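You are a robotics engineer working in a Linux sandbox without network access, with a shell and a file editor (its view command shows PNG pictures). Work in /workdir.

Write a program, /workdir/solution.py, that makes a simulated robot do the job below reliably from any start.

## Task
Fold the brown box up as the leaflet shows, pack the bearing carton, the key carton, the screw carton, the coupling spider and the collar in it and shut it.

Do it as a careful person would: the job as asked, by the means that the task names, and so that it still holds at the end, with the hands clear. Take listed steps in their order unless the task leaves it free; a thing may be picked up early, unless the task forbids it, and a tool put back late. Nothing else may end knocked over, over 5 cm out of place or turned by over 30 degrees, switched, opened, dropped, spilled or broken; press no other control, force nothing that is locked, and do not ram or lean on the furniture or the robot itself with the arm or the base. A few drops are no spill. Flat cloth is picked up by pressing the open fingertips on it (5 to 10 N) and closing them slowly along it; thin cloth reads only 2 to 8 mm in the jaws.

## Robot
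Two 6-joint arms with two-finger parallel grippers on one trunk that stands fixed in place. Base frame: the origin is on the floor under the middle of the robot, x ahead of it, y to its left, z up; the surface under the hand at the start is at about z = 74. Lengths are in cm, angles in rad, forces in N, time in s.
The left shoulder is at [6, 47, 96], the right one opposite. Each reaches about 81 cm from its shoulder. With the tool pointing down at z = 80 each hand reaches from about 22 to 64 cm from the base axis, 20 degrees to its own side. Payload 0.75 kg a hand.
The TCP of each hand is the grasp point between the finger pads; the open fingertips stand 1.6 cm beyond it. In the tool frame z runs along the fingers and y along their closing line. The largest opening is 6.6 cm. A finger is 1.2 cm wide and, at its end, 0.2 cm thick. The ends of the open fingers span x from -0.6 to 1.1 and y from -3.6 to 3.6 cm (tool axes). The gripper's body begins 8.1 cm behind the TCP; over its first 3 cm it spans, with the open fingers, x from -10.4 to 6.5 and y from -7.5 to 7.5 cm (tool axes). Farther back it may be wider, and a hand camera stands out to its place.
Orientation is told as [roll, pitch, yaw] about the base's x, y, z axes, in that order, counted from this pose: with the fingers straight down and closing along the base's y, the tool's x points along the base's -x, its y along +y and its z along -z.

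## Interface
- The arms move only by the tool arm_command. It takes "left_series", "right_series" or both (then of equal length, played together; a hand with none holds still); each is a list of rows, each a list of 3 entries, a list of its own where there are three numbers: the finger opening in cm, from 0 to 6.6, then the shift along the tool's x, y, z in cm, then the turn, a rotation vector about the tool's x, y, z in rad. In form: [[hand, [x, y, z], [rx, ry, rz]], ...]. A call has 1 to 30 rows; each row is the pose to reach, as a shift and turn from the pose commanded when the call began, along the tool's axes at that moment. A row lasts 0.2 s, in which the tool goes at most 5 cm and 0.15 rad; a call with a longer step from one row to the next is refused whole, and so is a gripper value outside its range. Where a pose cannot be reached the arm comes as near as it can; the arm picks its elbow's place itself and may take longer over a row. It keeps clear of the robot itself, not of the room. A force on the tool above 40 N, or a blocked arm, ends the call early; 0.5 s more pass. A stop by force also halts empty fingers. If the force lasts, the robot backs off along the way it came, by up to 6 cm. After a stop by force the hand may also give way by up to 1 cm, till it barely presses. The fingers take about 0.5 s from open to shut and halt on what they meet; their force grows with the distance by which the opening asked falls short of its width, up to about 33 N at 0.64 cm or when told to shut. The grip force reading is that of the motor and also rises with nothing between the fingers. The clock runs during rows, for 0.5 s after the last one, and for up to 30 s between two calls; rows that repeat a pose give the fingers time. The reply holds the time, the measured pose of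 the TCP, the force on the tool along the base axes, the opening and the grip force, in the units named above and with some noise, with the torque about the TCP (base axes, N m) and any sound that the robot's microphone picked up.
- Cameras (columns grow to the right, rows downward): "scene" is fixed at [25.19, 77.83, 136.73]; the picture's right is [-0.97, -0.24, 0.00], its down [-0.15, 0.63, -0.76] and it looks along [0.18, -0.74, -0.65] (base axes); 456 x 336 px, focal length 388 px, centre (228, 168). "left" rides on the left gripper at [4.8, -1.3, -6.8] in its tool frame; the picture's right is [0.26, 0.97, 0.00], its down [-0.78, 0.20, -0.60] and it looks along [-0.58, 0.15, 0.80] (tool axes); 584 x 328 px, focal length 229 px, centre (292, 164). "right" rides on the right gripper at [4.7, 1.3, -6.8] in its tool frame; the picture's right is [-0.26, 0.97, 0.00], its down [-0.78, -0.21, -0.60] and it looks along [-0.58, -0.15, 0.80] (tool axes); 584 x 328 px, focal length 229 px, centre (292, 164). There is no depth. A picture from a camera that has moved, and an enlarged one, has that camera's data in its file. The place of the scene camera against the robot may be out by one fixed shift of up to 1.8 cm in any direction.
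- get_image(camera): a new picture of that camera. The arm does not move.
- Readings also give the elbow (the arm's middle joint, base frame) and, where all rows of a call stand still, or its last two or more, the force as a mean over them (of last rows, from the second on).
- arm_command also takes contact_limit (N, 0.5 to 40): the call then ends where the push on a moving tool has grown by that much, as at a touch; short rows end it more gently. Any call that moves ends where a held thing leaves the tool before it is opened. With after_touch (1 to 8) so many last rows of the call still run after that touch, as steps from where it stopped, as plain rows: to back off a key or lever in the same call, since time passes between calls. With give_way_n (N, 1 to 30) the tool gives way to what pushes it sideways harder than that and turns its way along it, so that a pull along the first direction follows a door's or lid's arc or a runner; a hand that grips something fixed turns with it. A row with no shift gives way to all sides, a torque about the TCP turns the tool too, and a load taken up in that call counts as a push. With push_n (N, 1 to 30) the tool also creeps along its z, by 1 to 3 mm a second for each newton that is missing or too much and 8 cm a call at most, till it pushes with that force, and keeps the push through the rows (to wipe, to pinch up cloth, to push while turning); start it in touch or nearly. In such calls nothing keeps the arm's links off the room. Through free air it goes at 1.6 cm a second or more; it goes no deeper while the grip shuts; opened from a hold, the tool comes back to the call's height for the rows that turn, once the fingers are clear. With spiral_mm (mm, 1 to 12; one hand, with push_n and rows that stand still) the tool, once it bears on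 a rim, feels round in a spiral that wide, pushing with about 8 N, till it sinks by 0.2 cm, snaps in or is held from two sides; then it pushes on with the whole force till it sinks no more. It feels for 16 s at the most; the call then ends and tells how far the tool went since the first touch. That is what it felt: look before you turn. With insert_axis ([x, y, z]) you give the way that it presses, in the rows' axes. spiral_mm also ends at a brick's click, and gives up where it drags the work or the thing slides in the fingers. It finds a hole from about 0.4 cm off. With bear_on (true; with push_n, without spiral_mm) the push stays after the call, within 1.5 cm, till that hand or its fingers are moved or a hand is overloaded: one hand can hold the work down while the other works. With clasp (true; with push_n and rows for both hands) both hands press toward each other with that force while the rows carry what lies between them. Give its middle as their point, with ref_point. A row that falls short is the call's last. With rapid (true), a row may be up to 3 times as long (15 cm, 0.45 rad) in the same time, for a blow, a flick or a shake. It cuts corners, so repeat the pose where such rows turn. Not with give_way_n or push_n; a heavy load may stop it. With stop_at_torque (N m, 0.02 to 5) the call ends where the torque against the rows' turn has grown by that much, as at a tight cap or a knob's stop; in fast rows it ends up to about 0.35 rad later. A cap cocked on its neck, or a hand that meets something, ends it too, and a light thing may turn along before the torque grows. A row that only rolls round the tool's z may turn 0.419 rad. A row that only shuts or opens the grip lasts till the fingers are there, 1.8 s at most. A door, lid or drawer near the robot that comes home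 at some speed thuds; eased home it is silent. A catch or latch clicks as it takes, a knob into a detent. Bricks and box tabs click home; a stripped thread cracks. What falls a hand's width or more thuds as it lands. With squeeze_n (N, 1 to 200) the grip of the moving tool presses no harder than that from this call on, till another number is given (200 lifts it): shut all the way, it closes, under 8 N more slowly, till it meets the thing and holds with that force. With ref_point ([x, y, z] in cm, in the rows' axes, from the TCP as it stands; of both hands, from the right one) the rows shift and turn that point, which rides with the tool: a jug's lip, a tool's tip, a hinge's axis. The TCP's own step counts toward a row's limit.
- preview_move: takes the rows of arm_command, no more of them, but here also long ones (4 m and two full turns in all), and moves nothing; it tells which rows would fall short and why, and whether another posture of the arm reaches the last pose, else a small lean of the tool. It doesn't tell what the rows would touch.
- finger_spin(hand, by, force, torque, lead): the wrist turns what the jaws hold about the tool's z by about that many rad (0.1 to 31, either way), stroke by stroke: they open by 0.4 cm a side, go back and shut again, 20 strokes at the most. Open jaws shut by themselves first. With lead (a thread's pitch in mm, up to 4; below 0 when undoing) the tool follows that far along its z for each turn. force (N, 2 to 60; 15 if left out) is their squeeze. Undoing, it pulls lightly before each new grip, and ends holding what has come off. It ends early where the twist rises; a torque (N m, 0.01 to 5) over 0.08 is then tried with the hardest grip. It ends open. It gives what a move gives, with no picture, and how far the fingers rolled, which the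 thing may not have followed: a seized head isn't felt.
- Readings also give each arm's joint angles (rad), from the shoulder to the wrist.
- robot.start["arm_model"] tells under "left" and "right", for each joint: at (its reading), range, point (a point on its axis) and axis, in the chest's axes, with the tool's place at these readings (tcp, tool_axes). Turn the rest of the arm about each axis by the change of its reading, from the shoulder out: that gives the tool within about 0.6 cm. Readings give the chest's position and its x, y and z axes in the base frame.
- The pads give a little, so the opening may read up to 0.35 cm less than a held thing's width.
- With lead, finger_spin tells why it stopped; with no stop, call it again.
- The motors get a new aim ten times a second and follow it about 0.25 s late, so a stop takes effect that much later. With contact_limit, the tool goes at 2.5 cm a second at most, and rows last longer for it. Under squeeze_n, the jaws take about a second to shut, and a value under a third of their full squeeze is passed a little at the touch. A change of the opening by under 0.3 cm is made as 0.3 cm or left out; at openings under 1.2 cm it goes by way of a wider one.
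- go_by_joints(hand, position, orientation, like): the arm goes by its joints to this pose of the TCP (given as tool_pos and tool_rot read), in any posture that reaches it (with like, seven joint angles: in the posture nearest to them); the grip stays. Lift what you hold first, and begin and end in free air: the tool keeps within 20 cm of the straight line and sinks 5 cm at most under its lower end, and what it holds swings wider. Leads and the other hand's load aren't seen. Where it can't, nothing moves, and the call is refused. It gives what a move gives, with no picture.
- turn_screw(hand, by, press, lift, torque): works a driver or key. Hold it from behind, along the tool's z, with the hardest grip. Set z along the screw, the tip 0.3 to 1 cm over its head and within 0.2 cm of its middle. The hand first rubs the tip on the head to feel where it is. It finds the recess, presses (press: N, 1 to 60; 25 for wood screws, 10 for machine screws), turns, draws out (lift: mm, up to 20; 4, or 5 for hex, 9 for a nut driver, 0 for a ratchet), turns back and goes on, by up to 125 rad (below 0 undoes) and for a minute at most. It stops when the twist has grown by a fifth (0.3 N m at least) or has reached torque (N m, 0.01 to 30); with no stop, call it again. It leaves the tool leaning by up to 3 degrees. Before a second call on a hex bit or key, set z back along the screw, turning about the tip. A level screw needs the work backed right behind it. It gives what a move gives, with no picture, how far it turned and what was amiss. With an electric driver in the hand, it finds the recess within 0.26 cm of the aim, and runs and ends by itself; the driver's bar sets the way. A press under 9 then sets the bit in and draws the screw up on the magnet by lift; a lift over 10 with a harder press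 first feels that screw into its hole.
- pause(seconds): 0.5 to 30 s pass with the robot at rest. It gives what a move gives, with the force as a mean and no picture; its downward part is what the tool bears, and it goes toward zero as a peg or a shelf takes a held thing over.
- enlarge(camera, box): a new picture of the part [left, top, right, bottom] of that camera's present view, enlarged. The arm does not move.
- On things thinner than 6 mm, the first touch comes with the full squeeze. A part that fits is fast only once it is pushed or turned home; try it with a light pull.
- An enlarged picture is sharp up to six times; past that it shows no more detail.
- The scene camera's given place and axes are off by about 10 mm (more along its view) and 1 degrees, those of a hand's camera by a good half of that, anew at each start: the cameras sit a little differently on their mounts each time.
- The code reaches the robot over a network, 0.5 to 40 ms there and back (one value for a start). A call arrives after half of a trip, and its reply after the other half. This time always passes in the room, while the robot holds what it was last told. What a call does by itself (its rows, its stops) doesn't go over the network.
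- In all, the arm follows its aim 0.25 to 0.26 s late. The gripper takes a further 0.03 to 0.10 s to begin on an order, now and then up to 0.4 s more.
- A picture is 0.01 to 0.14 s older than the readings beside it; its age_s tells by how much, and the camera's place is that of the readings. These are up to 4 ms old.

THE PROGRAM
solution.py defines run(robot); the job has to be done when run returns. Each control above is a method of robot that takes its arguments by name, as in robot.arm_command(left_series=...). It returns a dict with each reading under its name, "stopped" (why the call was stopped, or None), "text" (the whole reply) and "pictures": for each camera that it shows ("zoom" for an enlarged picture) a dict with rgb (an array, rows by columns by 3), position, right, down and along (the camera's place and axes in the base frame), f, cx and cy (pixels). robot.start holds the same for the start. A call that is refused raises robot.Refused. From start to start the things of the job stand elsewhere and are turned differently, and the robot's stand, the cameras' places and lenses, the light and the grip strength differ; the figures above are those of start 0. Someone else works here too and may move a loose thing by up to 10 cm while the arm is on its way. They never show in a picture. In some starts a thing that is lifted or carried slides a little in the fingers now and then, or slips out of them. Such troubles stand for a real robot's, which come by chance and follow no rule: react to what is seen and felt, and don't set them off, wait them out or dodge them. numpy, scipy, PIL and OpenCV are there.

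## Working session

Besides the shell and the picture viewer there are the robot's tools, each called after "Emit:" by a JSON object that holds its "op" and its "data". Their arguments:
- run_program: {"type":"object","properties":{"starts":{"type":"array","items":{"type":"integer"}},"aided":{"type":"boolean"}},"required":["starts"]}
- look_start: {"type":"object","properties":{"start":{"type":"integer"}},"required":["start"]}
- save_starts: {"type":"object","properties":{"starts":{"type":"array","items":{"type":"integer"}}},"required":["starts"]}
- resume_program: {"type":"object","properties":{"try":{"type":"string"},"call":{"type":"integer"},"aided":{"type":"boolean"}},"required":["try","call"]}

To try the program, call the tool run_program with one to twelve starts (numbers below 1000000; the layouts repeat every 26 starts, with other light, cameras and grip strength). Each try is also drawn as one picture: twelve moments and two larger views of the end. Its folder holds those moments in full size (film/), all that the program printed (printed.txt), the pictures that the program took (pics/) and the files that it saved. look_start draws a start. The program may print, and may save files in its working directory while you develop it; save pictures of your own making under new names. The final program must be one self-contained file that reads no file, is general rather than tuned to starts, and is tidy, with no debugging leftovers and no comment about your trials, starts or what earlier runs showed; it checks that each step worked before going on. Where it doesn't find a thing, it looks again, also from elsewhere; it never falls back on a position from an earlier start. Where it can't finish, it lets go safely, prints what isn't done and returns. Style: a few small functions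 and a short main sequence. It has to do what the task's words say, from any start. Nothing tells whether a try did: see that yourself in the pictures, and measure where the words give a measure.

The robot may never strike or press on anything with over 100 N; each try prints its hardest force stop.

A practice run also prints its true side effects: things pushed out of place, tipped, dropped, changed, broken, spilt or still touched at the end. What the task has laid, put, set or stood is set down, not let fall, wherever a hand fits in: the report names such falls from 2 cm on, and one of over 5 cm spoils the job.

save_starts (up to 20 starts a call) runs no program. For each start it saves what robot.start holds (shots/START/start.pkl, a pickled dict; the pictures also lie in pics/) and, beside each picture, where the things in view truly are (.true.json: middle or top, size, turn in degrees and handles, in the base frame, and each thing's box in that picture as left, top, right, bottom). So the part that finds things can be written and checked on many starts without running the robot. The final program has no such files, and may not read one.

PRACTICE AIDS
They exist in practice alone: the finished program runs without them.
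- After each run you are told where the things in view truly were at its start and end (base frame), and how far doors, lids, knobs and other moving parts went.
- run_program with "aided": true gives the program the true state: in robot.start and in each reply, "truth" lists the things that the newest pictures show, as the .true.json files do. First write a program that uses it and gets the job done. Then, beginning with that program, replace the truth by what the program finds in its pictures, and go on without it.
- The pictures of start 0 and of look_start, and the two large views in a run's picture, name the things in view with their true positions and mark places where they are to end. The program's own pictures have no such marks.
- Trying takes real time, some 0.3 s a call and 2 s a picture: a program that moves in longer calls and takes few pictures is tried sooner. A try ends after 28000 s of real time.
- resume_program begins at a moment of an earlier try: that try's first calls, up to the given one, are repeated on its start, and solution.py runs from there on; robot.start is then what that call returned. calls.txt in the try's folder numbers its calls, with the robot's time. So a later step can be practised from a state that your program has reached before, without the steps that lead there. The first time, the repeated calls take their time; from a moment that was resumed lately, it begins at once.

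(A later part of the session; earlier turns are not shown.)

View /workdir/view/a.png

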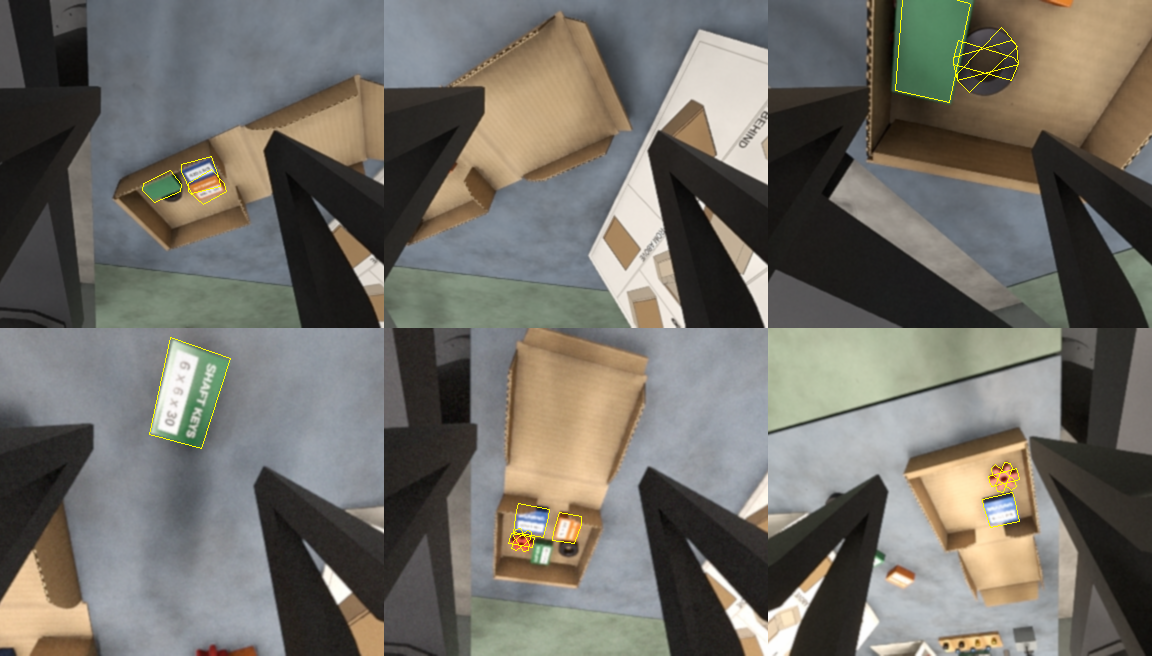

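```bash
cd /workdir && wc -l src/*.py && cat src/10_arms.py src/20_box.py
```

```text
  283 src/10_arms.py
   88 src/20_box.py
  218 src/30_sight.py
  190 src/32_look.py
   72 src/35_hold.py
  129 src/40_crease.py
  143 src/50_walls.py
   97 src/60_parts.py
  178 src/70_pack.py
  146 src/80_lid.py
   16 src/90_main.py
 1560 total
"""Folds a roll-end mailer from its flat blank, packs five parts in it and shuts it.

Lengths are in cm and forces in N. Joint angles are in rad; folds and leans are in degrees.
"""
import re
from collections import namedtuple
from contextlib import suppress
from functools import partial
from itertools import product

import cv2
import numpy as np
from scipy import ndimage
from scipy.optimize import least_squares
from scipy.spatial import cKDTree
from scipy.spatial.transform import Rotation
from scipy.stats import qmc

TABLE = 74.0
OPEN = 6.6
UP = np.array([0.0, 0.0, 1.0])
NO_PUSH = np.zeros(3)


class Failed(Exception):
    """A step did not work."""


class Blocked(Failed):
    """A move was stopped or cannot be reached."""


def sin(degrees):
    return np.sin(np.radians(degrees))


def cos(degrees):
    return np.cos(np.radians(degrees))


def bearing(vector):
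    return np.degrees(np.arctan2(vector[1], vector[0]))


def unit(vector):
    return np.asarray(vector, float) / np.linalg.norm(vector)


def turn(vector):
    return cv2.Rodrigues(np.asarray(vector, float))[0]


def turn_vector(matrix):
    return Rotation.from_matrix(matrix).as_rotvec()


def about_y(angle):
    return turn([0, angle, 0])


def about_z(angle):
    return turn([0, 0, angle])


# ---------------------------------------------------------------------------------------- arms

UPPER_ARM, ELBOW_BEND, FOREARM, HAND = 30.585, 0.196, 30.0, 19.97
FINGERTIP = np.array([0.35, 0.0, 1.6])
JOINT_MIN = np.array([-3.05, -1.81, 0.27, -2.95, 0.1, -3.0])
JOINT_MAX = np.array([3.05, 1.19, 3.1, 2.95, 2.1, 3.0])
JOINT_SAG = np.array([0, 18.5, 8.7, 0, 0, 0]) / 1000
JOINT_FRICTION = np.array([3, 10.5, 6.5, 2, 2, 4.5]) / 1000
JOINT_STIFFNESS = np.array([130, 200, 210, 45, 100, 30]) * 100.0

# The point between the fingertips, the tool's axes, the opening and the force to exert.
Pose = namedtuple('Pose', 'tip axes width push', defaults=[NO_PUSH])


def shifted(pose, shift):
    return Pose(pose.tip + shift, pose.axes, pose.width)


def lowest(pose):
    """The height of the lowest corner of the fingertips."""
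    return pose.tip[2] - np.abs(pose.axes[2, :2]) @ [0.45, pose.width / 2]


def camera_frame(picture):
    axes = np.c_[picture['right'], picture['down'], picture['along']]
    return np.array(picture['position']), Rotation.from_matrix(axes).as_matrix()


class Arm:
    """Kinematics of one arm, its calibration and what it was last told."""

    def __init__(self, name, reading):
        self.name = name
        self.side = 1 if name == 'left' else -1
        self.shoulder = np.array([6.0, 47.0 * self.side, 96.0])
        self.offsets = np.zeros(6)
        self.mount = np.zeros(6)
        self.trim = 0.0
        self.laden = False
        self.card_shade = np.array([165, 0.47, 0.06])
        self.read(reading)
        self.take_stock()
        (tcp, axes), (eye, camera) = self.reported, camera_frame(reading['pictures'][name])
        self.seat = axes.T @ (eye - tcp), axes.T @ camera

    def read(self, reading):
        self.posture = list(reading[self.name + '_joint angles'])
        self.width = reading[self.name + '_width']
        self.grip = reading[self.name + '_finger_force']
        self.force = np.array(reading[self.name + '_ft_force'])
        self.torque = np.array(reading[self.name + '_wrist_torque'])
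        axes = Rotation.from_euler('xyz', reading[self.name + '_tool_rot']).as_matrix()
        tcp, axes = np.array(reading[self.name + '_tool_pos']), axes * [-1, 1, -1]
        self.reported = tcp, axes
        self.encoders = self.joints(Pose(tcp + axes @ FINGERTIP, axes, self.width))

    def take_stock(self):
        """Goes on from the measured pose, as the robot does at the start and after a stop."""
        self.told = self.reported
        self.aim = self.pose()
        self.slack = np.zeros(6)

    def chain(self, q):
        """The TCP, the tool's axes, and a point and an axis for each joint."""
        waist = about_z(q[0])
        fore = waist @ about_y(q[1] + q[2])
        rolled = fore @ about_z(q[3])
        axes = rolled @ about_y(q[4]) @ about_z(q[5])
        elbow = self.shoulder + UPPER_ARM * (waist @ about_y(q[1] + ELBOW_BEND))[:, 2]
        wrist = elbow + FOREARM * fore[:, 2]
        points = np.array([self.shoulder, self.shoulder, elbow, wrist, wrist, wrist])
        lines = np.array([UP, waist[:, 1], waist[:, 1], fore[:, 2], rolled[:, 1], axes[:, 2]])
        return wrist + HAND * axes[:, 2], axes, points, lines

    def pose_at(self, q, width):
        tcp, axes = self.chain(q)[:2]
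        return Pose(tcp + axes @ FINGERTIP, axes, width)

    def pose(self):
        return shifted(self.pose_at(self.encoders + self.offsets, self.width), -self.trim * UP)

    def joints(self, pose):
        wrist = pose.tip - pose.axes @ (FINGERTIP + HAND * UP) - self.shoulder
        span = (wrist @ wrist - UPPER_ARM ** 2 - FOREARM ** 2) / (2 * UPPER_ARM * FOREARM)
        elbow = np.arccos(np.clip(span, -1, 1))
        lift = (np.arctan2(np.hypot(*wrist[:2]), wrist[2])
                - np.arctan2(FOREARM * np.sin(elbow), UPPER_ARM + FOREARM * np.cos(elbow)))
        waist = np.arctan2(wrist[1], wrist[0])
        rest = (about_z(waist) @ about_y(lift + elbow)).T @ pose.axes
        return np.array([waist, lift - ELBOW_BEND, elbow + ELBOW_BEND,
                         np.arctan2(rest[1, 2], rest[0, 2]), np.arccos(np.clip(rest[2, 2], -1, 1)),
                         np.arctan2(rest[2, 1], -rest[2, 0])])

    def reaches(self, pose, margin=0.0):
        q = self.joints(pose) - self.offsets
        bent = q[2] + min(self.offsets[2], 0) > JOINT_MIN[2] + np.sqrt(margin)
        return bent and (q > JOINT_MIN + margin).all() and (q < JOINT_MAX - margin).all()

    def straight(self, poses, step, swing):
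        """Small steps along straight lines through the poses."""
        steps, a = [], self.aim
        for b in poses:
            twist = turn_vector(a.axes.T @ b.axes)
            count = int(max(np.linalg.norm(b.tip - a.tip) / step, np.linalg.norm(twist) / swing,
                            np.linalg.norm(b.push - a.push) / 4)) + 1
            for t in np.arange(1, count + 1) / count:
                steps.append(Pose(a.tip + t * (b.tip - a.tip), a.axes @ turn(t * twist),
                                  a.width + t * (b.width - a.width), a.push + t * (b.push - a.push)))
            a = b
        return steps

    def by_joints(self, pose):
        """Small steps to the pose along a straight line of the joint angles."""
        a, b = self.joints(self.aim), self.joints(pose)
        count = int(max(np.abs(b - a).max() / 0.1, np.linalg.norm(pose.tip - self.aim.tip) / 3)) + 1
        return [self.pose_at(a + t * (b - a), pose.width) for t in np.arange(1, count + 1) / count]

    def orders(self, steps):
        """What to tell the robot for these steps, allowing for offsets, friction and give."""
        orders, (tcp, axes), before = [], self.told, self.joints(self.aim)
        for pose in steps:
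            q = self.joints(pose)
            self.slack = np.clip(self.slack + (q - before) / 0.004, -1, 1)
            points, lines = self.chain(q)[2:]
            give = np.cross(lines, pose.tip - points) @ pose.push / JOINT_STIFFNESS
            goal = self.chain(q - self.offsets - JOINT_SAG + JOINT_FRICTION * self.slack + give)
            goal = goal[0] + self.trim * UP, goal[1]
            shift, twist = goal[0] - tcp, turn_vector(axes.T @ goal[1])
            count = int(max(np.linalg.norm(shift) / 4.9, np.linalg.norm(twist) / 0.148)) + 1
            orders += [(tcp + t * shift, axes @ turn(t * twist), float(np.clip(pose.width, 0, OPEN)))
                       for t in np.arange(1, count + 1) / count]
            tcp, axes, before, self.aim = goal[0], goal[1], q, pose
        return orders

    def rows(self, orders):
        tcp, axes = self.told
        self.told = orders[-1][:2]
        return [[width, (axes.T @ (p - tcp)).tolist(), turn_vector(axes.T @ r).tolist()]
                for p, r, width in orders]


class Rig:
    """Both arms, moved by poses of their fingertips."""

    def __init__(self, robot):
        self.robot = robot
        self.arms = [Arm(name, robot.start) for name in ('left', 'right')]
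        self.clicks = 0

    def ends(self, box):
        """The arm on the side of the lid, and the one on the side of the front wall."""
        return self.arms[::box.lid_side]

    def take(self, reading):
        for arm in self.arms:
            arm.read(reading)
        self.clicks += reading['text'].partition('heard:')[2].count('click')

    def play(self, paths, wait=1, **options):
        orders = {arm: arm.orders(steps) for arm, steps in paths.items()}
        count, done = max(map(len, orders.values())) + wait, 0
        for series in orders.values():
            series += series[-1:] * (count - len(series))
        while done < count:
            rows = {arm.name + '_series': arm.rows(series[done:done + 30])
                    for arm, series in orders.items()}
            reply = self.robot.arm_command(**rows, **options)
            self.take(reply)
            let_slip = re.search(r'row (\d+).*left the tool', reply['text'])
            if let_slip and len(paths) == 1 and not any(arm.laden for arm in paths):
                arm, = paths
                done += max(int(let_slip[1]) - 1, 1)
                arm.told = orders[arm][done - 1][:2]
                self.restate(arm)
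            elif reply['stopped'] or 'out of reach' in reply['text']:
                for arm in paths:
                    arm.take_stock()
                raise Blocked(reply['stopped'] or 'a pose was out of reach')
            else:
                done += 30

    def move(self, arm, *poses, step=2.0, swing=0.08, **options):
        """Takes one hand through the poses along straight lines."""
        steps = arm.straight(poses, step, swing)
        if not all(map(arm.reaches, poses)):
            raise Blocked(f'the {arm.name} hand cannot reach that far')
        self.play({arm: steps}, **options)

    def travel(self, goals):
        """Takes the hands through free air."""
        if not all(arm.reaches(pose) for arm, pose in goals.items()):
            raise Blocked('a hand cannot reach that far')
        self.play({arm: arm.by_joints(pose) for arm, pose in goals.items()}, wait=4)

    def restate(self, arm):
        """Tells the present pose outright, since the robot's sum of many small rows drifts."""
        tcp, axes = arm.told
        angles = Rotation.from_matrix(axes * [-1, 1, -1]).as_euler('xyz')
        self.take(self.robot.go_by_joints(hand=arm.name, position=tcp.tolist(),
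                                          orientation=angles.tolist(), like=arm.posture))

    def rise(self, arm, height):
        """Lifts the fingertips to at least this height above the table."""
        missing = TABLE + height - arm.aim.tip[2]
        if missing > 0.5:
            self.move(arm, shifted(arm.aim, missing * UP), step=3.0)

    def hover(self, arm, pose, height=9.0):
        """Brings the hand over a pose, at this height above the table."""
        self.rise(arm, height)
        self.travel({arm: shifted(pose, (TABLE + height - pose.tip[2]) * UP)})
        self.restate(arm)

    def land(self, arm, pose):
        """Sets a fingertip down gently and learns from the touch how high the hand truly is."""
        self.move(arm, shifted(pose, 1.2 * UP), wait=0)
        self.move(arm, shifted(pose, 0), pose._replace(push=-8 * UP), step=0.41)
        arm.trim += np.clip(lowest(arm.pose()) - lowest(pose), -0.5, 0.5)


# ----------------------------------------------------------------------------------------- box

CARD = 0.3
Panel = namedtuple('Panel', 'parent pivot axis outline')


def both_halves(half):
    return half + [(-u, v) for u, v in half[::-1]]


def cutting_plan():
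    """The flat blank. u runs away from the robot, v from the floor's middle toward the lid."""
    plan = {
        'floor': Panel(None, (0, 0), (0, 0), both_halves([(8.18, -8.65), (8.18, 8.65)])),
        'front wall': Panel('floor', (0, -8.65), (-1, 0), both_halves([(8.3, -13.46), (8.3, -8.65)])),
        'wall top': Panel('front wall', (0, -13.46), (-1, 0),
                          both_halves([(7.93, -14.12), (7.93, -13.46)])),
        'inner wall': Panel('wall top', (0, -14.12), (-1, 0), both_halves(
            [(2.72, -18.5), (2.95, -18.8), (6.0, -18.8), (6.27, -18.5), (7.56, -18.5), (7.93, -14.12)])),
        'back wall': Panel('floor', (0, 8.65), (1, 0), both_halves([(8.18, 8.65), (8.18, 13.45)])),
        'lid': Panel('back wall', (0, 13.45), (1, 0), both_halves([(7.82, 13.45), (7.82, 29.75)])),
        'flap': Panel('lid', (0, 29.75), (1, 0), both_halves([(7.3, 29.75), (6.1, 33.72)])),
    }
    paired = {
        'side': ('floor', (8.15, 0), (0, -1), [(8.15, -8.32), (13, -8.32), (13, 8.32), (8.15, 8.32)]),
        'front ear': ('{} side', (0, -8.32), (-1, 0),
                      [(8.54, -8.32), (8.54, -14.13), (11.8, -14.13), (12.8, -12.13), (12.8, -8.32)]),
        'back ear': ('{} side', (0, 8.32), (1, 0),
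                     [(12.8, 8.32), (12.8, 11.88), (11.8, 13.85), (8.55, 13.85), (8.55, 8.32)]),
        'wing': ('lid', (7.7, 0), (0, -1), [(7.7, 14.08), (8.6, 14.3), (9.25, 14.7), (10.18, 15.66),
                                            (10.97, 16.9), (11.8, 18.47), (11.8, 27.55), (7.7, 29.1)]),
    }
    for where, s in (('far', 1), ('near', -1)):
        for name, (parent, pivot, axis, outline) in paired.items():
            plan[f'{where} {name}'] = Panel(parent.format(where), (s * pivot[0], pivot[1]),
                                            (axis[0], s * axis[1]), [(s * u, v) for u, v in outline[::s]])
    return plan


PANELS = cutting_plan()


class Box:
    """Where the box lies and how far each panel is folded.

    The lid may point to either side; v is mirrored with it, so one plan serves for both.
    """

    def __init__(self, place, lid_side):
        self.place = np.array(place, float)
        self.lid_side = lid_side
        self.folds = dict.fromkeys(PANELS, 0.0)

    def copy(self):
        other = Box(self.place, self.lid_side)
        other.folds.update(self.folds)
        return other

    @property
    def axes(self):
        return about_z(np.radians(self.place[2])) * [1, self.lid_side, 1]

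    def to_base(self, points):
        return np.asarray(points, float) @ self.axes.T + [*self.place[:2], TABLE]

    def from_base(self, points):
        return (points - self.to_base([0, 0, 0])) @ self.axes

    def pose(self, tip, fingers, camera, width, push=NO_PUSH):
        """A pose given in the box's axes: where the fingers point, and the camera's side."""
        z = self.axes @ unit(fingers)
        y = unit(np.cross(z, self.axes @ camera))
        return Pose(self.to_base(tip), np.c_[np.cross(y, z), y, z], width, self.axes @ push)

    def panel_frames(self):
        """For each panel, the turn and the shift that take it from the plan to the box's axes."""
        frames = {None: (np.eye(3), CARD / 2 * UP)}
        for name, panel in PANELS.items():
            (axes, shift), pivot = frames[panel.parent], np.array([*panel.pivot, 0])
            folded = axes @ turn(np.radians(self.folds[name]) * np.array([*panel.axis, 0]))
            frames[name] = folded, shift + (axes - folded) @ pivot
        return frames

    def folded(self, flat):
        """Takes points of the plan, listed by panel, to the box's axes."""
        frames = self.panel_frames()
        return np.vstack([flat[name] @ frames[name][0].T + frames[name][1] for name in PANELS])
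```

```bash
cd /workdir && cat src/30_sight.py src/32_look.py src/35_hold.py
```

```text
# --------------------------------------------------------------------------------------- sight

STAND_FRONT, STAND_TOP = 19.0, 83.3
FINGER = np.array([(x, y, z) for z, xs, ys in (
    (1.6, (-0.1, 0.8), (0, 0.15)), (-3.4, (-2.2, 1.7), (0.35, 2.3)),
    (-4.9, (-2.7, 2.7), (0.45, 2.6)), (-8.1, (-1.9, 1.9), (0.6, 2.6))) for x in xs for y in ys])


def edge_points(spacing, along=0.0, outward=0.0, off_face=0.0):
    """Points on the edges of both faces of each panel, nudged by the given amounts."""
    flat = {}
    for name, panel in PANELS.items():
        corners, rim = np.array([(*corner, 0) for corner in panel.outline]), []
        for a, b in zip(corners, np.roll(corners, -1, 0)):
            nudge = along * unit(b - a) + outward * np.cross(unit(b - a), UP)
            rim += list(np.linspace(a, b, int(np.linalg.norm(b - a) / spacing) + 1, False) + nudge)
        flat[name] = np.vstack([rim + face * (CARD / 2 + off_face) * UP for face in (1, -1)])
    return flat


def carried_by(name, hinge):
    return name is not None and (name == hinge or carried_by(PANELS[name].parent, hinge))


CORNERS = edge_points(3.0)
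CORNER_SPLITS = np.cumsum([len(points) for points in CORNERS.values()])[:-1]
EDGES = [edge_points(0.2, *nudge) for nudge in 0.01 * np.eye(4, 3, -1)]
MOVES_WITH = np.repeat([[carried_by(name, hinge) for hinge in PANELS] for name in PANELS],
                       [len(points) for points in EDGES[0].values()], 0)


def grown(mask, pixels):
    """The mask widened, or narrowed, by so many pixels."""
    disc = cv2.getStructuringElement(cv2.MORPH_ELLIPSE, (2 * abs(pixels) + 1,) * 2)
    return (cv2.dilate if pixels > 0 else cv2.erode)(mask.astype(np.uint8), disc) > 0


def filled(shape, clouds):
    """A mask of the convex hulls of these clouds of pixels."""
    mask = np.zeros(shape, np.uint8)
    for cloud in clouds:
        cv2.fillConvexPoly(mask, cv2.convexHull((16 * cloud).astype(np.int32)), 1, shift=4)
    return mask > 0


def halved(image):
    return cv2.resize(np.float32(image), None, fx=0.5, fy=0.5, interpolation=cv2.INTER_AREA)


def sample(image, pixels, outside=0):
    return ndimage.map_coordinates(image, pixels.T[::-1], order=0, cval=outside)


class View:
    """A picture from a hand's camera, sorted into card, background and hidden parts."""

    def __init__(self, arm, picture):
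        eye, camera = camera_frame(picture)
        axes = camera @ arm.seat[1].T
        self.encoders = arm.joints(Pose(eye + axes @ (FINGERTIP - arm.seat[0]), axes, arm.width))
        self.arm, self.opening, self.shape = arm, arm.width, picture['rgb'].shape[:2]
        self.focal, self.centre = picture['f'], np.array([picture['cx'], picture['cy']]) - 0.5
        self.locate(arm.offsets, arm.mount)
        self.measure_colours(picture['rgb'])
        fingers = filled(self.shape, self.finger_pixels())
        self.fingers = grown(grown(grown(fingers, 22) & (self.light < 0.5), -2), 5)
        self.grid = np.indices(self.shape).transpose(1, 2, 0)[..., ::-1]
        behind_stand = self.on_level(self.grid, STAND_TOP)[..., 0] < STAND_FRONT
        self.hidden = self.fingers | behind_stand | grown(grown(self.light < 0.2, -3), 6)
        self.card = ((self.warmth > -0.17) & (self.warmth < 0.45) & ~self.hidden
                     & (np.abs(self.green - 0.12 * self.warmth) < 0.06))
        self.ground = (self.warmth < -0.33) & (self.light > 0.25) & ~self.hidden
        self.votes = halved(1.0 * self.card - self.ground)
        self.shade = halved(self.card * np.clip((0.72 - self.light) / 0.15, -1, 1))
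        self.edges, self.normals = self.trace_edges()

    def locate(self, offsets, mount):
        self.tcp, self.hand = self.arm.chain(self.encoders + offsets)[:2]
        self.eye = self.tcp + self.hand @ (self.arm.seat[0] + mount[:3])
        self.axes = self.hand @ turn(mount[3:]) @ self.arm.seat[1]

    def pixels(self, points):
        seen = (points - self.eye) @ self.axes
        return seen[..., :2] / np.maximum(seen[..., 2:], 0.5) * self.focal + self.centre

    def finger_pixels(self):
        corners = FINGER + [0, self.opening / 2, 0]
        return self.pixels(self.tcp + np.array([corners, corners * [1, -1, 1]]) @ self.hand.T)

    def on_level(self, pixels, height):
        rays = np.insert((pixels - self.centre) / self.focal, 2, 1, -1) @ self.axes.T
        return self.eye + rays * (height - self.eye[2]) / np.minimum(rays[..., 2:], -0.01)

    def measure_colours(self, rgb):
        """Brightness and two shades of colour, all against the lit card."""
        self.rgb = cv2.GaussianBlur(rgb.astype(np.float32), (0, 0), 0.8)
        red, green, blue = np.moveaxis(np.log(self.rgb + 8), 2, 0)
        shades = np.dstack([self.rgb.mean(2), red - blue, green - (red + blue) / 2])
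        glaring = self.rgb[..., 0] > 248
        card = (shades[..., 0] > 90) & (np.abs(shades - self.arm.card_shade)[..., 1:] < [0.17, 0.07]).all(2)
        if (card & ~glaring).mean() > 0.03:
            self.arm.card_shade = np.median(shades[card & ~glaring], 0)
        shades[glaring & (shades[..., 0] > 205) & (red - blue > 0.1), 1:] = self.arm.card_shade[1:]
        self.light = shades[..., 0] / self.arm.card_shade[0]
        self.warmth, self.green = np.moveaxis(shades - self.arm.card_shade, 2, 0)[1:]

    def trace_edges(self):
        """Points where the card borders on the background, and the outward directions there."""
        warm = self.warmth > -0.27
        border = warm & grown(~warm, 1) & grown(self.card, 2) & grown(self.ground, 3) & ~self.hidden
        points = np.argwhere(border[3:-3, 3:-3])[:, ::-1] + 3.0
        smooth = cv2.GaussianBlur(self.warmth, (0, 0), 1.2)
        normals = -np.c_[sample(np.gradient(smooth, axis=1), points), sample(np.gradient(smooth, axis=0), points)]
        normals /= np.linalg.norm(normals, axis=1, keepdims=True) + 1e-9
        steps = np.arange(-2.5, 3.6, 0.5)
        across = points[:, None] + steps[:, None] * normals[:, None]
        tint = self.rgb[..., 0] - np.exp(self.arm.card_shade[1] - 0.3) * self.rgb[..., 2]
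        fall = np.maximum(-np.diff(ndimage.map_coordinates(tint, across.T[::-1], order=1).T), 1e-3) ** 2
        return points + (fall @ steps[1:] / fall.sum(1))[:, None] * normals, normals

    def agreement(self, corners, upright=()):
        """How well a box with these corners covers card, and its upright panels shaded card."""
        pixels = dict(zip(PANELS, np.split(self.pixels(corners) / 2 - 0.25, CORNER_SPLITS)))
        return (self.votes[filled(self.votes.shape, pixels.values())].sum()
                + self.shade[filled(self.shade.shape, map(pixels.get, upright))].sum())

    def outline(self, box, edges):
        """The numbers, pixels and outward directions of the edge points on the box's outline."""
        points, along, outward, off_face = edges
        sight = points - self.eye
        facing = [((nudged - points) * sight).sum(1) > 0 for nudged in (outward, off_face)]
        kept = np.flatnonzero((facing[0] != facing[1]) & ~sample(self.hidden, self.pixels(points), True))
        pixels = self.pixels(points[kept])
        normals = (self.pixels(along[kept]) - pixels)[:, ::-1] * [1, -1]
        away = self.pixels((outward + off_face - points)[kept]) - pixels
        normals *= (np.sign((normals * away).sum(1)) / (np.linalg.norm(normals, axis=1) + 1e-12))[:, None]
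        body = filled(self.shape, np.split(self.pixels(box.to_base(box.folded(CORNERS))), CORNER_SPLITS))
        free = ~sample(body, pixels + 2 * normals) & ~sample(body, pixels + 4 * normals)
        return kept[free], pixels[free], normals[free]

    def match(self, box, edges, scale):
        """Pairs seen edges with the outline: the points' numbers, the misses and their weights."""
        numbers, pixels, normals = self.outline(box, edges)
        drawn, seen = np.c_[pixels, 2 * scale * normals], np.c_[self.edges, 2 * scale * self.normals]
        distance, nearest = cKDTree(seen).query(drawn, distance_upper_bound=4 * scale)
        self.found, self.expected = (distance < 2.2).sum(), len(distance)
        near = np.isfinite(distance)
        numbers, self.targets, self.across = numbers[near], self.edges[nearest[near]], normals[near]
        self.marks = box.from_base(edges[0][numbers])
        self.weights = 1 / (1 + (distance[near] / (1.5 * scale)) ** 2)
        return numbers, ((self.targets - pixels[near]) * self.across).sum(1)

    def slopes(self, points):
        """How far the matched points move across the outline for each cm that they move."""
        return np.stack([((self.pixels(points + step) - self.pixels(points)) * self.across).sum(1) * 100
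                         for step in 0.01 * np.eye(3)], 1)


def fit(box, views, loose=(), scales=(10, 10, 6, 6, 4, 4, 2, 2, 1, 1, 1), place_play=(3, 3, 10),
        camera_play=(0.05, 0.002)):
    """Fits the box's place, its folds and the cameras to the edges; returns the share found."""
    play = np.r_[place_play, [20 if name in loose else 0.3 for name in PANELS],
                 np.tile(np.repeat(camera_play, 3), len(views))]
    moved, first = np.zeros(len(play)), 3 + len(PANELS)
    for scale in scales:
        edges, frames = [box.to_base(box.folded(flat)) for flat in EDGES], box.panel_frames()
        pivots = box.to_base([frames[name][0] @ [*p.pivot, 0] + frames[name][1] for name, p in PANELS.items()])
        hinges = box.lid_side * np.array([box.axes @ frames[name][0] @ [*p.axis, 0] for name, p in PANELS.items()])
        system, wanted = np.diag(play ** -2.0), -moved / play ** 2
        for i, view in enumerate(views):
            numbers, misses = view.match(box, edges, scale)
            points = edges[0][numbers]
            slopes, rows = view.slopes(points), np.zeros((len(points), len(play)))
            rows[:, :3] = np.c_[slopes[:, :2], np.radians(np.cross(points - pivots[0], slopes)[:, 2])]
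            rows[:, 3:first] = MOVES_WITH[numbers] * np.radians(
                np.cross(points, slopes) @ hinges.T + slopes @ np.cross(pivots, hinges).T)
            rows[:, first + 6 * i:][:, :6] = -np.c_[slopes, np.cross(points - view.eye, slopes)]
            weighted = rows.T * view.weights ** 2 / (6 * scale)
            system, wanted = system + weighted @ rows, wanted + weighted @ misses
        step = np.linalg.solve(system, wanted)
        moved += step
        box.place += step[:3]
        box.folds = dict(zip(PANELS, list(box.folds.values()) + step[3:first]))
        for view, change in zip(views, step[first:].reshape(-1, 6)):
            view.eye, view.axes = view.eye + change[:3], turn(change[3:]) @ view.axes
    return sum(view.found for view in views) / max(sum(view.expected for view in views), 100)


def search(box, views, places):
    """Puts the box at the best of these places, given with the lid's side."""
    corners = box.folded(CORNERS)

    def score(place):
        return sum(view.agreement(Box(place[:3], place[3]).to_base(corners)) for view in views)

    *box.place[:], box.lid_side = max(places, key=score)


def recognise(box, views, loose):
    """Refines the expected place and folds, trying the loose panels at all angles."""
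    def score(folds):
        other = box.copy()
        other.folds.update(folds)
        corners = other.to_base(other.folded(CORNERS))
        upright = [panel for name in folds if name.endswith(' ear') for panel in (name, PANELS[name].parent)]
        return (sum(view.agreement(corners, upright) for view in views)
                - 0.3 * sum(abs(fold - box.folds[name]) for name, fold in folds.items()))

    def angles(name):
        return box.folds[name], *range(-56 if name.endswith(' ear') else 0, 97, 8)

    for _ in range(2):
        for names in [loose] if len(loose) < 3 else zip(loose):
            box.folds.update(max((dict(zip(names, folds)) for folds in product(*map(angles, names))), key=score))
        fit(box, views, (), (10, 10, 6, 4, 2, 1))
    return fit(box, views, loose, (4, 4, 3, 2, 2, 1, 1, 1))


# ------------------------------------------------------------------------------------- looking

def looking(arm, point, heading, distance, tilt=0.0, roll=0.0):
    """A pose whose camera sees the point beyond the open fingers, facing along the heading."""
    axes = Rotation.from_euler('xyz', [roll, tilt, heading], degrees=True).as_matrix() * [-1, 1, -1]
    sight = [4.4, -1.3 * arm.side, -8.4] + distance * np.array([-0.33, 0.09 * arm.side, 0.94])
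    return Pose(point - axes @ sight, axes, OPEN)


def resting(arm):
    return Pose(np.array([32.0, 42.0 * arm.side, TABLE + 24]), np.diag([-1.0, 1.0, -1.0]), OPEN)


def take_view(rig, arm):
    return View(arm, rig.robot.get_image(camera=arm.name)['pictures'][arm.name])


def around(box, distance, step, angle):
    shifts, turns = np.arange(-distance, distance + 0.1, step), np.arange(-angle, angle + 1, 5 * step)
    return [(*(box.place + change), box.lid_side) for change in product(shifts, shifts, turns)]


def spot_blank(box, view):
    """Matches the flat blank in one view, however far off the camera is, and returns it or None."""
    anywhere = [product(range(24, 55, 3), range(-30, 31, 3), range(-90, 90, 15), [side]) for side in (1, -1)]
    for places in (around(box, 0, 1, 0), around(box, 9, 1.5, 15), *anywhere):
        seen = box.copy()
        view.locate(view.arm.offsets, view.arm.mount)
        search(seen, [view], places)
        share = fit(seen, [view], (), (20, 20, 12, 12, 8, 8, 5, 3, 2, 1, 1, 1), camera_play=(1.5, 0.06))
        if share > 0.8 and view.found > 200:
            return seen
    return None


def spot_fingertips(views):
    """The pixels of the two fingertips in the views of one hand."""
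    dark = np.float32(np.median([view.light for view in views], 0) < 0.6)
    tips = []
    for corners in views[0].finger_pixels():
        x, y = corners[0].astype(int)
        drawn = np.float32(filled(dark.shape, [corners])[y - 12:y + 24, x - 18:x + 18])
        misfit = cv2.matchTemplate(dark[y - 26:y + 38, x - 32:x + 32], drawn, cv2.TM_SQDIFF)
        tips.append(corners[0] + cv2.minMaxLoc(misfit)[2] - 14)
    return np.array(tips)


def adjust(rig, box, views, fingertips):
    """Fits joint offsets, camera mounts and the blank's place; returns the views that agree."""
    play = np.tile(np.repeat([0.06, 0.06, 0.4, 0.01], 3), 2)

    def misses(values):
        box.place[:] = values[24:]
        for arm, (offsets, mount) in zip(rig.arms, values[:24].reshape(2, 2, 6).copy()):
            arm.offsets, arm.mount = offsets, mount
        for view in views:
            view.locate(view.arm.offsets, view.arm.mount)
            yield (((view.pixels(box.to_base(view.marks)) - view.targets) * view.across).sum(1) * view.weights)[::4]
            if view.arm in fingertips:
                yield (view.finger_pixels()[:, 0] - fingertips[view.arm]).ravel()

    values = np.concatenate([np.r_[arm.offsets, arm.mount] for arm in rig.arms] + [box.place])
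    values = least_squares(lambda x: np.concatenate([*misses(x), 2 * x[:24] / play]), values, max_nfev=6).x
    errors = [np.sqrt(np.mean(miss ** 2)) for miss in misses(values) if len(miss) > 4]
    for arm in rig.arms:
        arm.aim = arm.pose()
    return [view for view, error in zip(views, errors) if error < max(1.5, max(errors) / 2)]


def settle(rig, box, views):
    """Adjusts everything, leaving out views that disagree, and tells whether enough remained."""
    own = {arm: [view for view in views if view.arm is arm] for arm in rig.arms}
    if min(map(len, own.values())) < 7:
        return False
    agreeing = adjust(rig, box, views, {arm: spot_fingertips(own[arm]) for arm in own})
    return agreeing == views or settle(rig, box, agreeing)


def viewpoints(arm, box, count):
    """Varied poses from which this hand sees the blank."""
    poses = []
    for along, heading, distance, tilt, roll in 2 * qmc.Halton(5, scramble=False).random(400) - 1:
        point = box.to_base([0, 7 + 20 * along, 0])
        pose = looking(arm, point, 180 * heading, 34 + 8 * distance, 25 * tilt, 25 * roll)
        x, y, z = pose.tip
        if arm.reaches(pose, 0.2) and 22 < x < 50 and y * arm.side > -12 and z > TABLE + 16:
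            poses.append(pose)
    return sorted(poses[:count], key=lambda pose: arm.joints(pose)[5])


def calibrate(rig):
    """Finds the flat blank and learns from its outline where the hands and cameras truly are."""
    box = Box([36, 0, 0], 1)
    for aside in (6, 15, 10):
        views = []
        for arm in rig.arms:
            rig.travel({other: resting(other) for other in rig.arms})
            poses, looks = [looking(arm, [36, aside * arm.side, TABLE], 0, 40)], 0
            while poses:
                rig.travel({arm: poses.pop(0)})
                rig.restate(arm)
                view = take_view(rig, arm)
                seen = spot_blank(box, view)
                if seen:
                    box = box if views else seen
                    views.append(view)
                    adjust(rig, box, views, {})
                looks += 1
                if looks == 1:
                    poses = viewpoints(arm, box, 12)
        if settle(rig, box, views):
            return box
    raise Failed('the flat box was not found')


def overlooking(arm, point, distance, more=0.0):
    """A pose from which the hand sees the point from its own side, turned by so much more."""
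    for tilt, aside in product(range(0, -31, -5), range(0, 10, 3)):
        pose = looking(arm, np.add(point, [0, aside * arm.side, 0]), -90 * arm.side + more, distance, tilt)
        if arm.reaches(pose, 0.1):
            return pose
    return resting(arm)


def stand_back(rig, box, more=0.0):
    """Takes each hand to where it has a good view of its end of the box."""
    for arm in rig.arms:
        rig.rise(arm, 10)
    rig.travel({arm: overlooking(arm, box.to_base([0, v, 0]), 33 + more / 4, more)
                for arm, v in zip(rig.ends(box), (22, -11))})


def look(rig, box, *loose):
    """Stands back and measures where the box lies and how far the loose panels are folded."""
    for more in (0, 25, -15):
        stand_back(rig, box, more)
        views = [take_view(rig, arm) for arm in rig.arms]
        for places in (around(box, 0, 1, 0), around(box, 12, 1.5, 30)):
            seen = box.copy()
            search(seen, views, places)
            share = recognise(seen, views, loose)
            if share > 0.7:
                box.place, box.folds = seen.place, seen.folds
                return share
    raise Failed('the box was not recognised')


def glance(rig, box, arm):
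    """Checks from close by that the box has not moved, and refines its place for this hand."""
    view, seen = take_view(rig, arm), box.copy()
    share = fit(seen, [view], (), (6, 4, 3, 2, 2, 1, 1), place_play=(0.3, 0.3, 0.5), camera_play=(0.01, 0.001))
    if share > 0.55:
        box.place = seen.place
    elif share < 0.35 and view.expected > 120:
        raise Failed('the box is not where it was')
    return share, view.expected


def approach(rig, box, arm, pose, height=9.0):
    """Brings the hand over a pose, with a last glance at the box between the open fingers."""
    rig.hover(arm, pose._replace(width=OPEN), height)
    glance(rig, box, arm)
    if pose.width < OPEN:
        rig.move(arm, arm.aim._replace(width=pose.width))


def let_go(rig):
    """Opens the hands, lifts them off the work and frees their grip of any limit."""
    for arm in rig.arms:
        arm.aim, arm.laden = arm.pose(), False
        free = arm.aim._replace(width=min(arm.width + 2, OPEN))
        for pose in (free, shifted(free, 5 * (UP - free.axes[:, 2]))):
            with suppress(Blocked):
                rig.play({arm: arm.straight([pose], 1.5, 0.1)}, wait=3, squeeze_n=200)


def until(rig, box, goal, done, step, loose=(), tries=4):
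    """Repeats a step until a look at the box shows that it has worked."""
    while not done():
        if not tries:
            raise Failed(f'could not {goal}')
        tries -= 1
        try:
            step()
        except Failed as trouble:
            print(f'While trying to {goal}: {trouble}')
            let_go(rig)
        look(rig, box, *loose)


# ------------------------------------------------------------------------------------- holding

def check_card(arm, what):
    if not 0.08 < arm.width < 0.6:
        raise Failed(f'the {what} is not between the fingers')


def pin(rig, box, arm, spot, lean, camera, force=21.0):
    """Holds the flat card down with the shut hand, which leans toward v."""
    def pressing():
        pose = box.pose([*spot, CARD], [0, sin(lean), -cos(lean)], [0, camera, 0], 0, -force * UP)
        return pose._replace(tip=pose.tip + 0.45 * np.sign(pose.axes[2, 0]) * pose.axes[:, 0])

    approach(rig, box, arm, pressing())
    rig.land(arm, pressing())
    rig.move(arm, pressing())


def leaning(arm, tip, camera):
    """The most upright pose of the shut hand that reaches this point."""
    away = unit((tip - arm.shoulder) * [1, 1, 0])
    for lean in range(8, 42, 2):
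        z = sin(lean) * away - cos(lean) * UP
        y = unit(np.cross(z, camera))
        pose = Pose(tip, np.c_[np.cross(y, z), y, z], 0)
        if arm.reaches(pose, 0.05):
            break
    return shifted(pose, (tip[2] - lowest(pose)) * UP)


def drag(rig, box, goal):
    """Slides the box along the table under the fingertips of both hands."""
    lid_spot = next((spot for spot in ([0, 25, CARD], [3, 25, CARD], [3, 21, CARD])
                     if box.to_base(spot)[0] > 28 and abs(box.to_base(spot)[1]) < 24), [3, 17, CARD])
    floor_spot = [0, -7, CARD]
    if box.folds['front wall'] > 45:
        lid_spot, floor_spot = [0, 22, CARD], [0.7, 0.2, CARD]
    back, front = rig.ends(box)
    grips = (back, lid_spot, (0, back.side, 0)), (front, floor_spot, (-1, 0, 0))
    for arm, spot, camera in grips:
        approach(rig, box, arm, leaning(arm, box.to_base(spot), camera))
        rig.land(arm, leaning(arm, box.to_base(spot), camera))
    places = np.linspace(box.place, goal, int(np.abs((goal - box.place) * [1.5, 1.5, 0.6]).max()) + 4)
    paths = {}
    for arm, spot, camera in grips:
        poses = [leaning(arm, Box(place, box.lid_side).to_base(spot), camera) for place in places]
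        way = poses[-1].tip - poses[0].tip
        way /= max(np.linalg.norm(way), 1.0)
        press = 7 + 4 * np.linalg.norm(way) - 2 * way @ unit(poses[0].tip - arm.shoulder)
        paths[arm] = ([poses[0]._replace(push=-press * UP)] * 2
                      + [pose._replace(push=5 * way - press * UP) for pose in poses + poses[-1:] * 2]
                      + poses[-1:])
    box.place = goal.copy()
    rig.play(paths)


def bring(rig, box, x, y, leeway=1.0, v=0.0):
    """Lays the box square at a place that suits the next step; it matters most at this v."""
    goal = Box([x, y * box.lid_side, 0], box.lid_side)

    def there():
        miss = box.to_base([0, v, 0]) - goal.to_base([0, v, 0])
        return (np.abs([*miss[:2], box.place[2]]) < leeway * np.array([0.9, 1.2, 3.5])).all()

    until(rig, box, 'slide the box into reach', there, partial(drag, rig, box, goal.place), tries=7)


def bring_between_hands(rig, box, leeway):
    """Lays the box where both hands reach into it, with its lid clear of the tools on the left."""
    bring(rig, box, 33, -5.5 if box.lid_side > 0 else 0, leeway)
```

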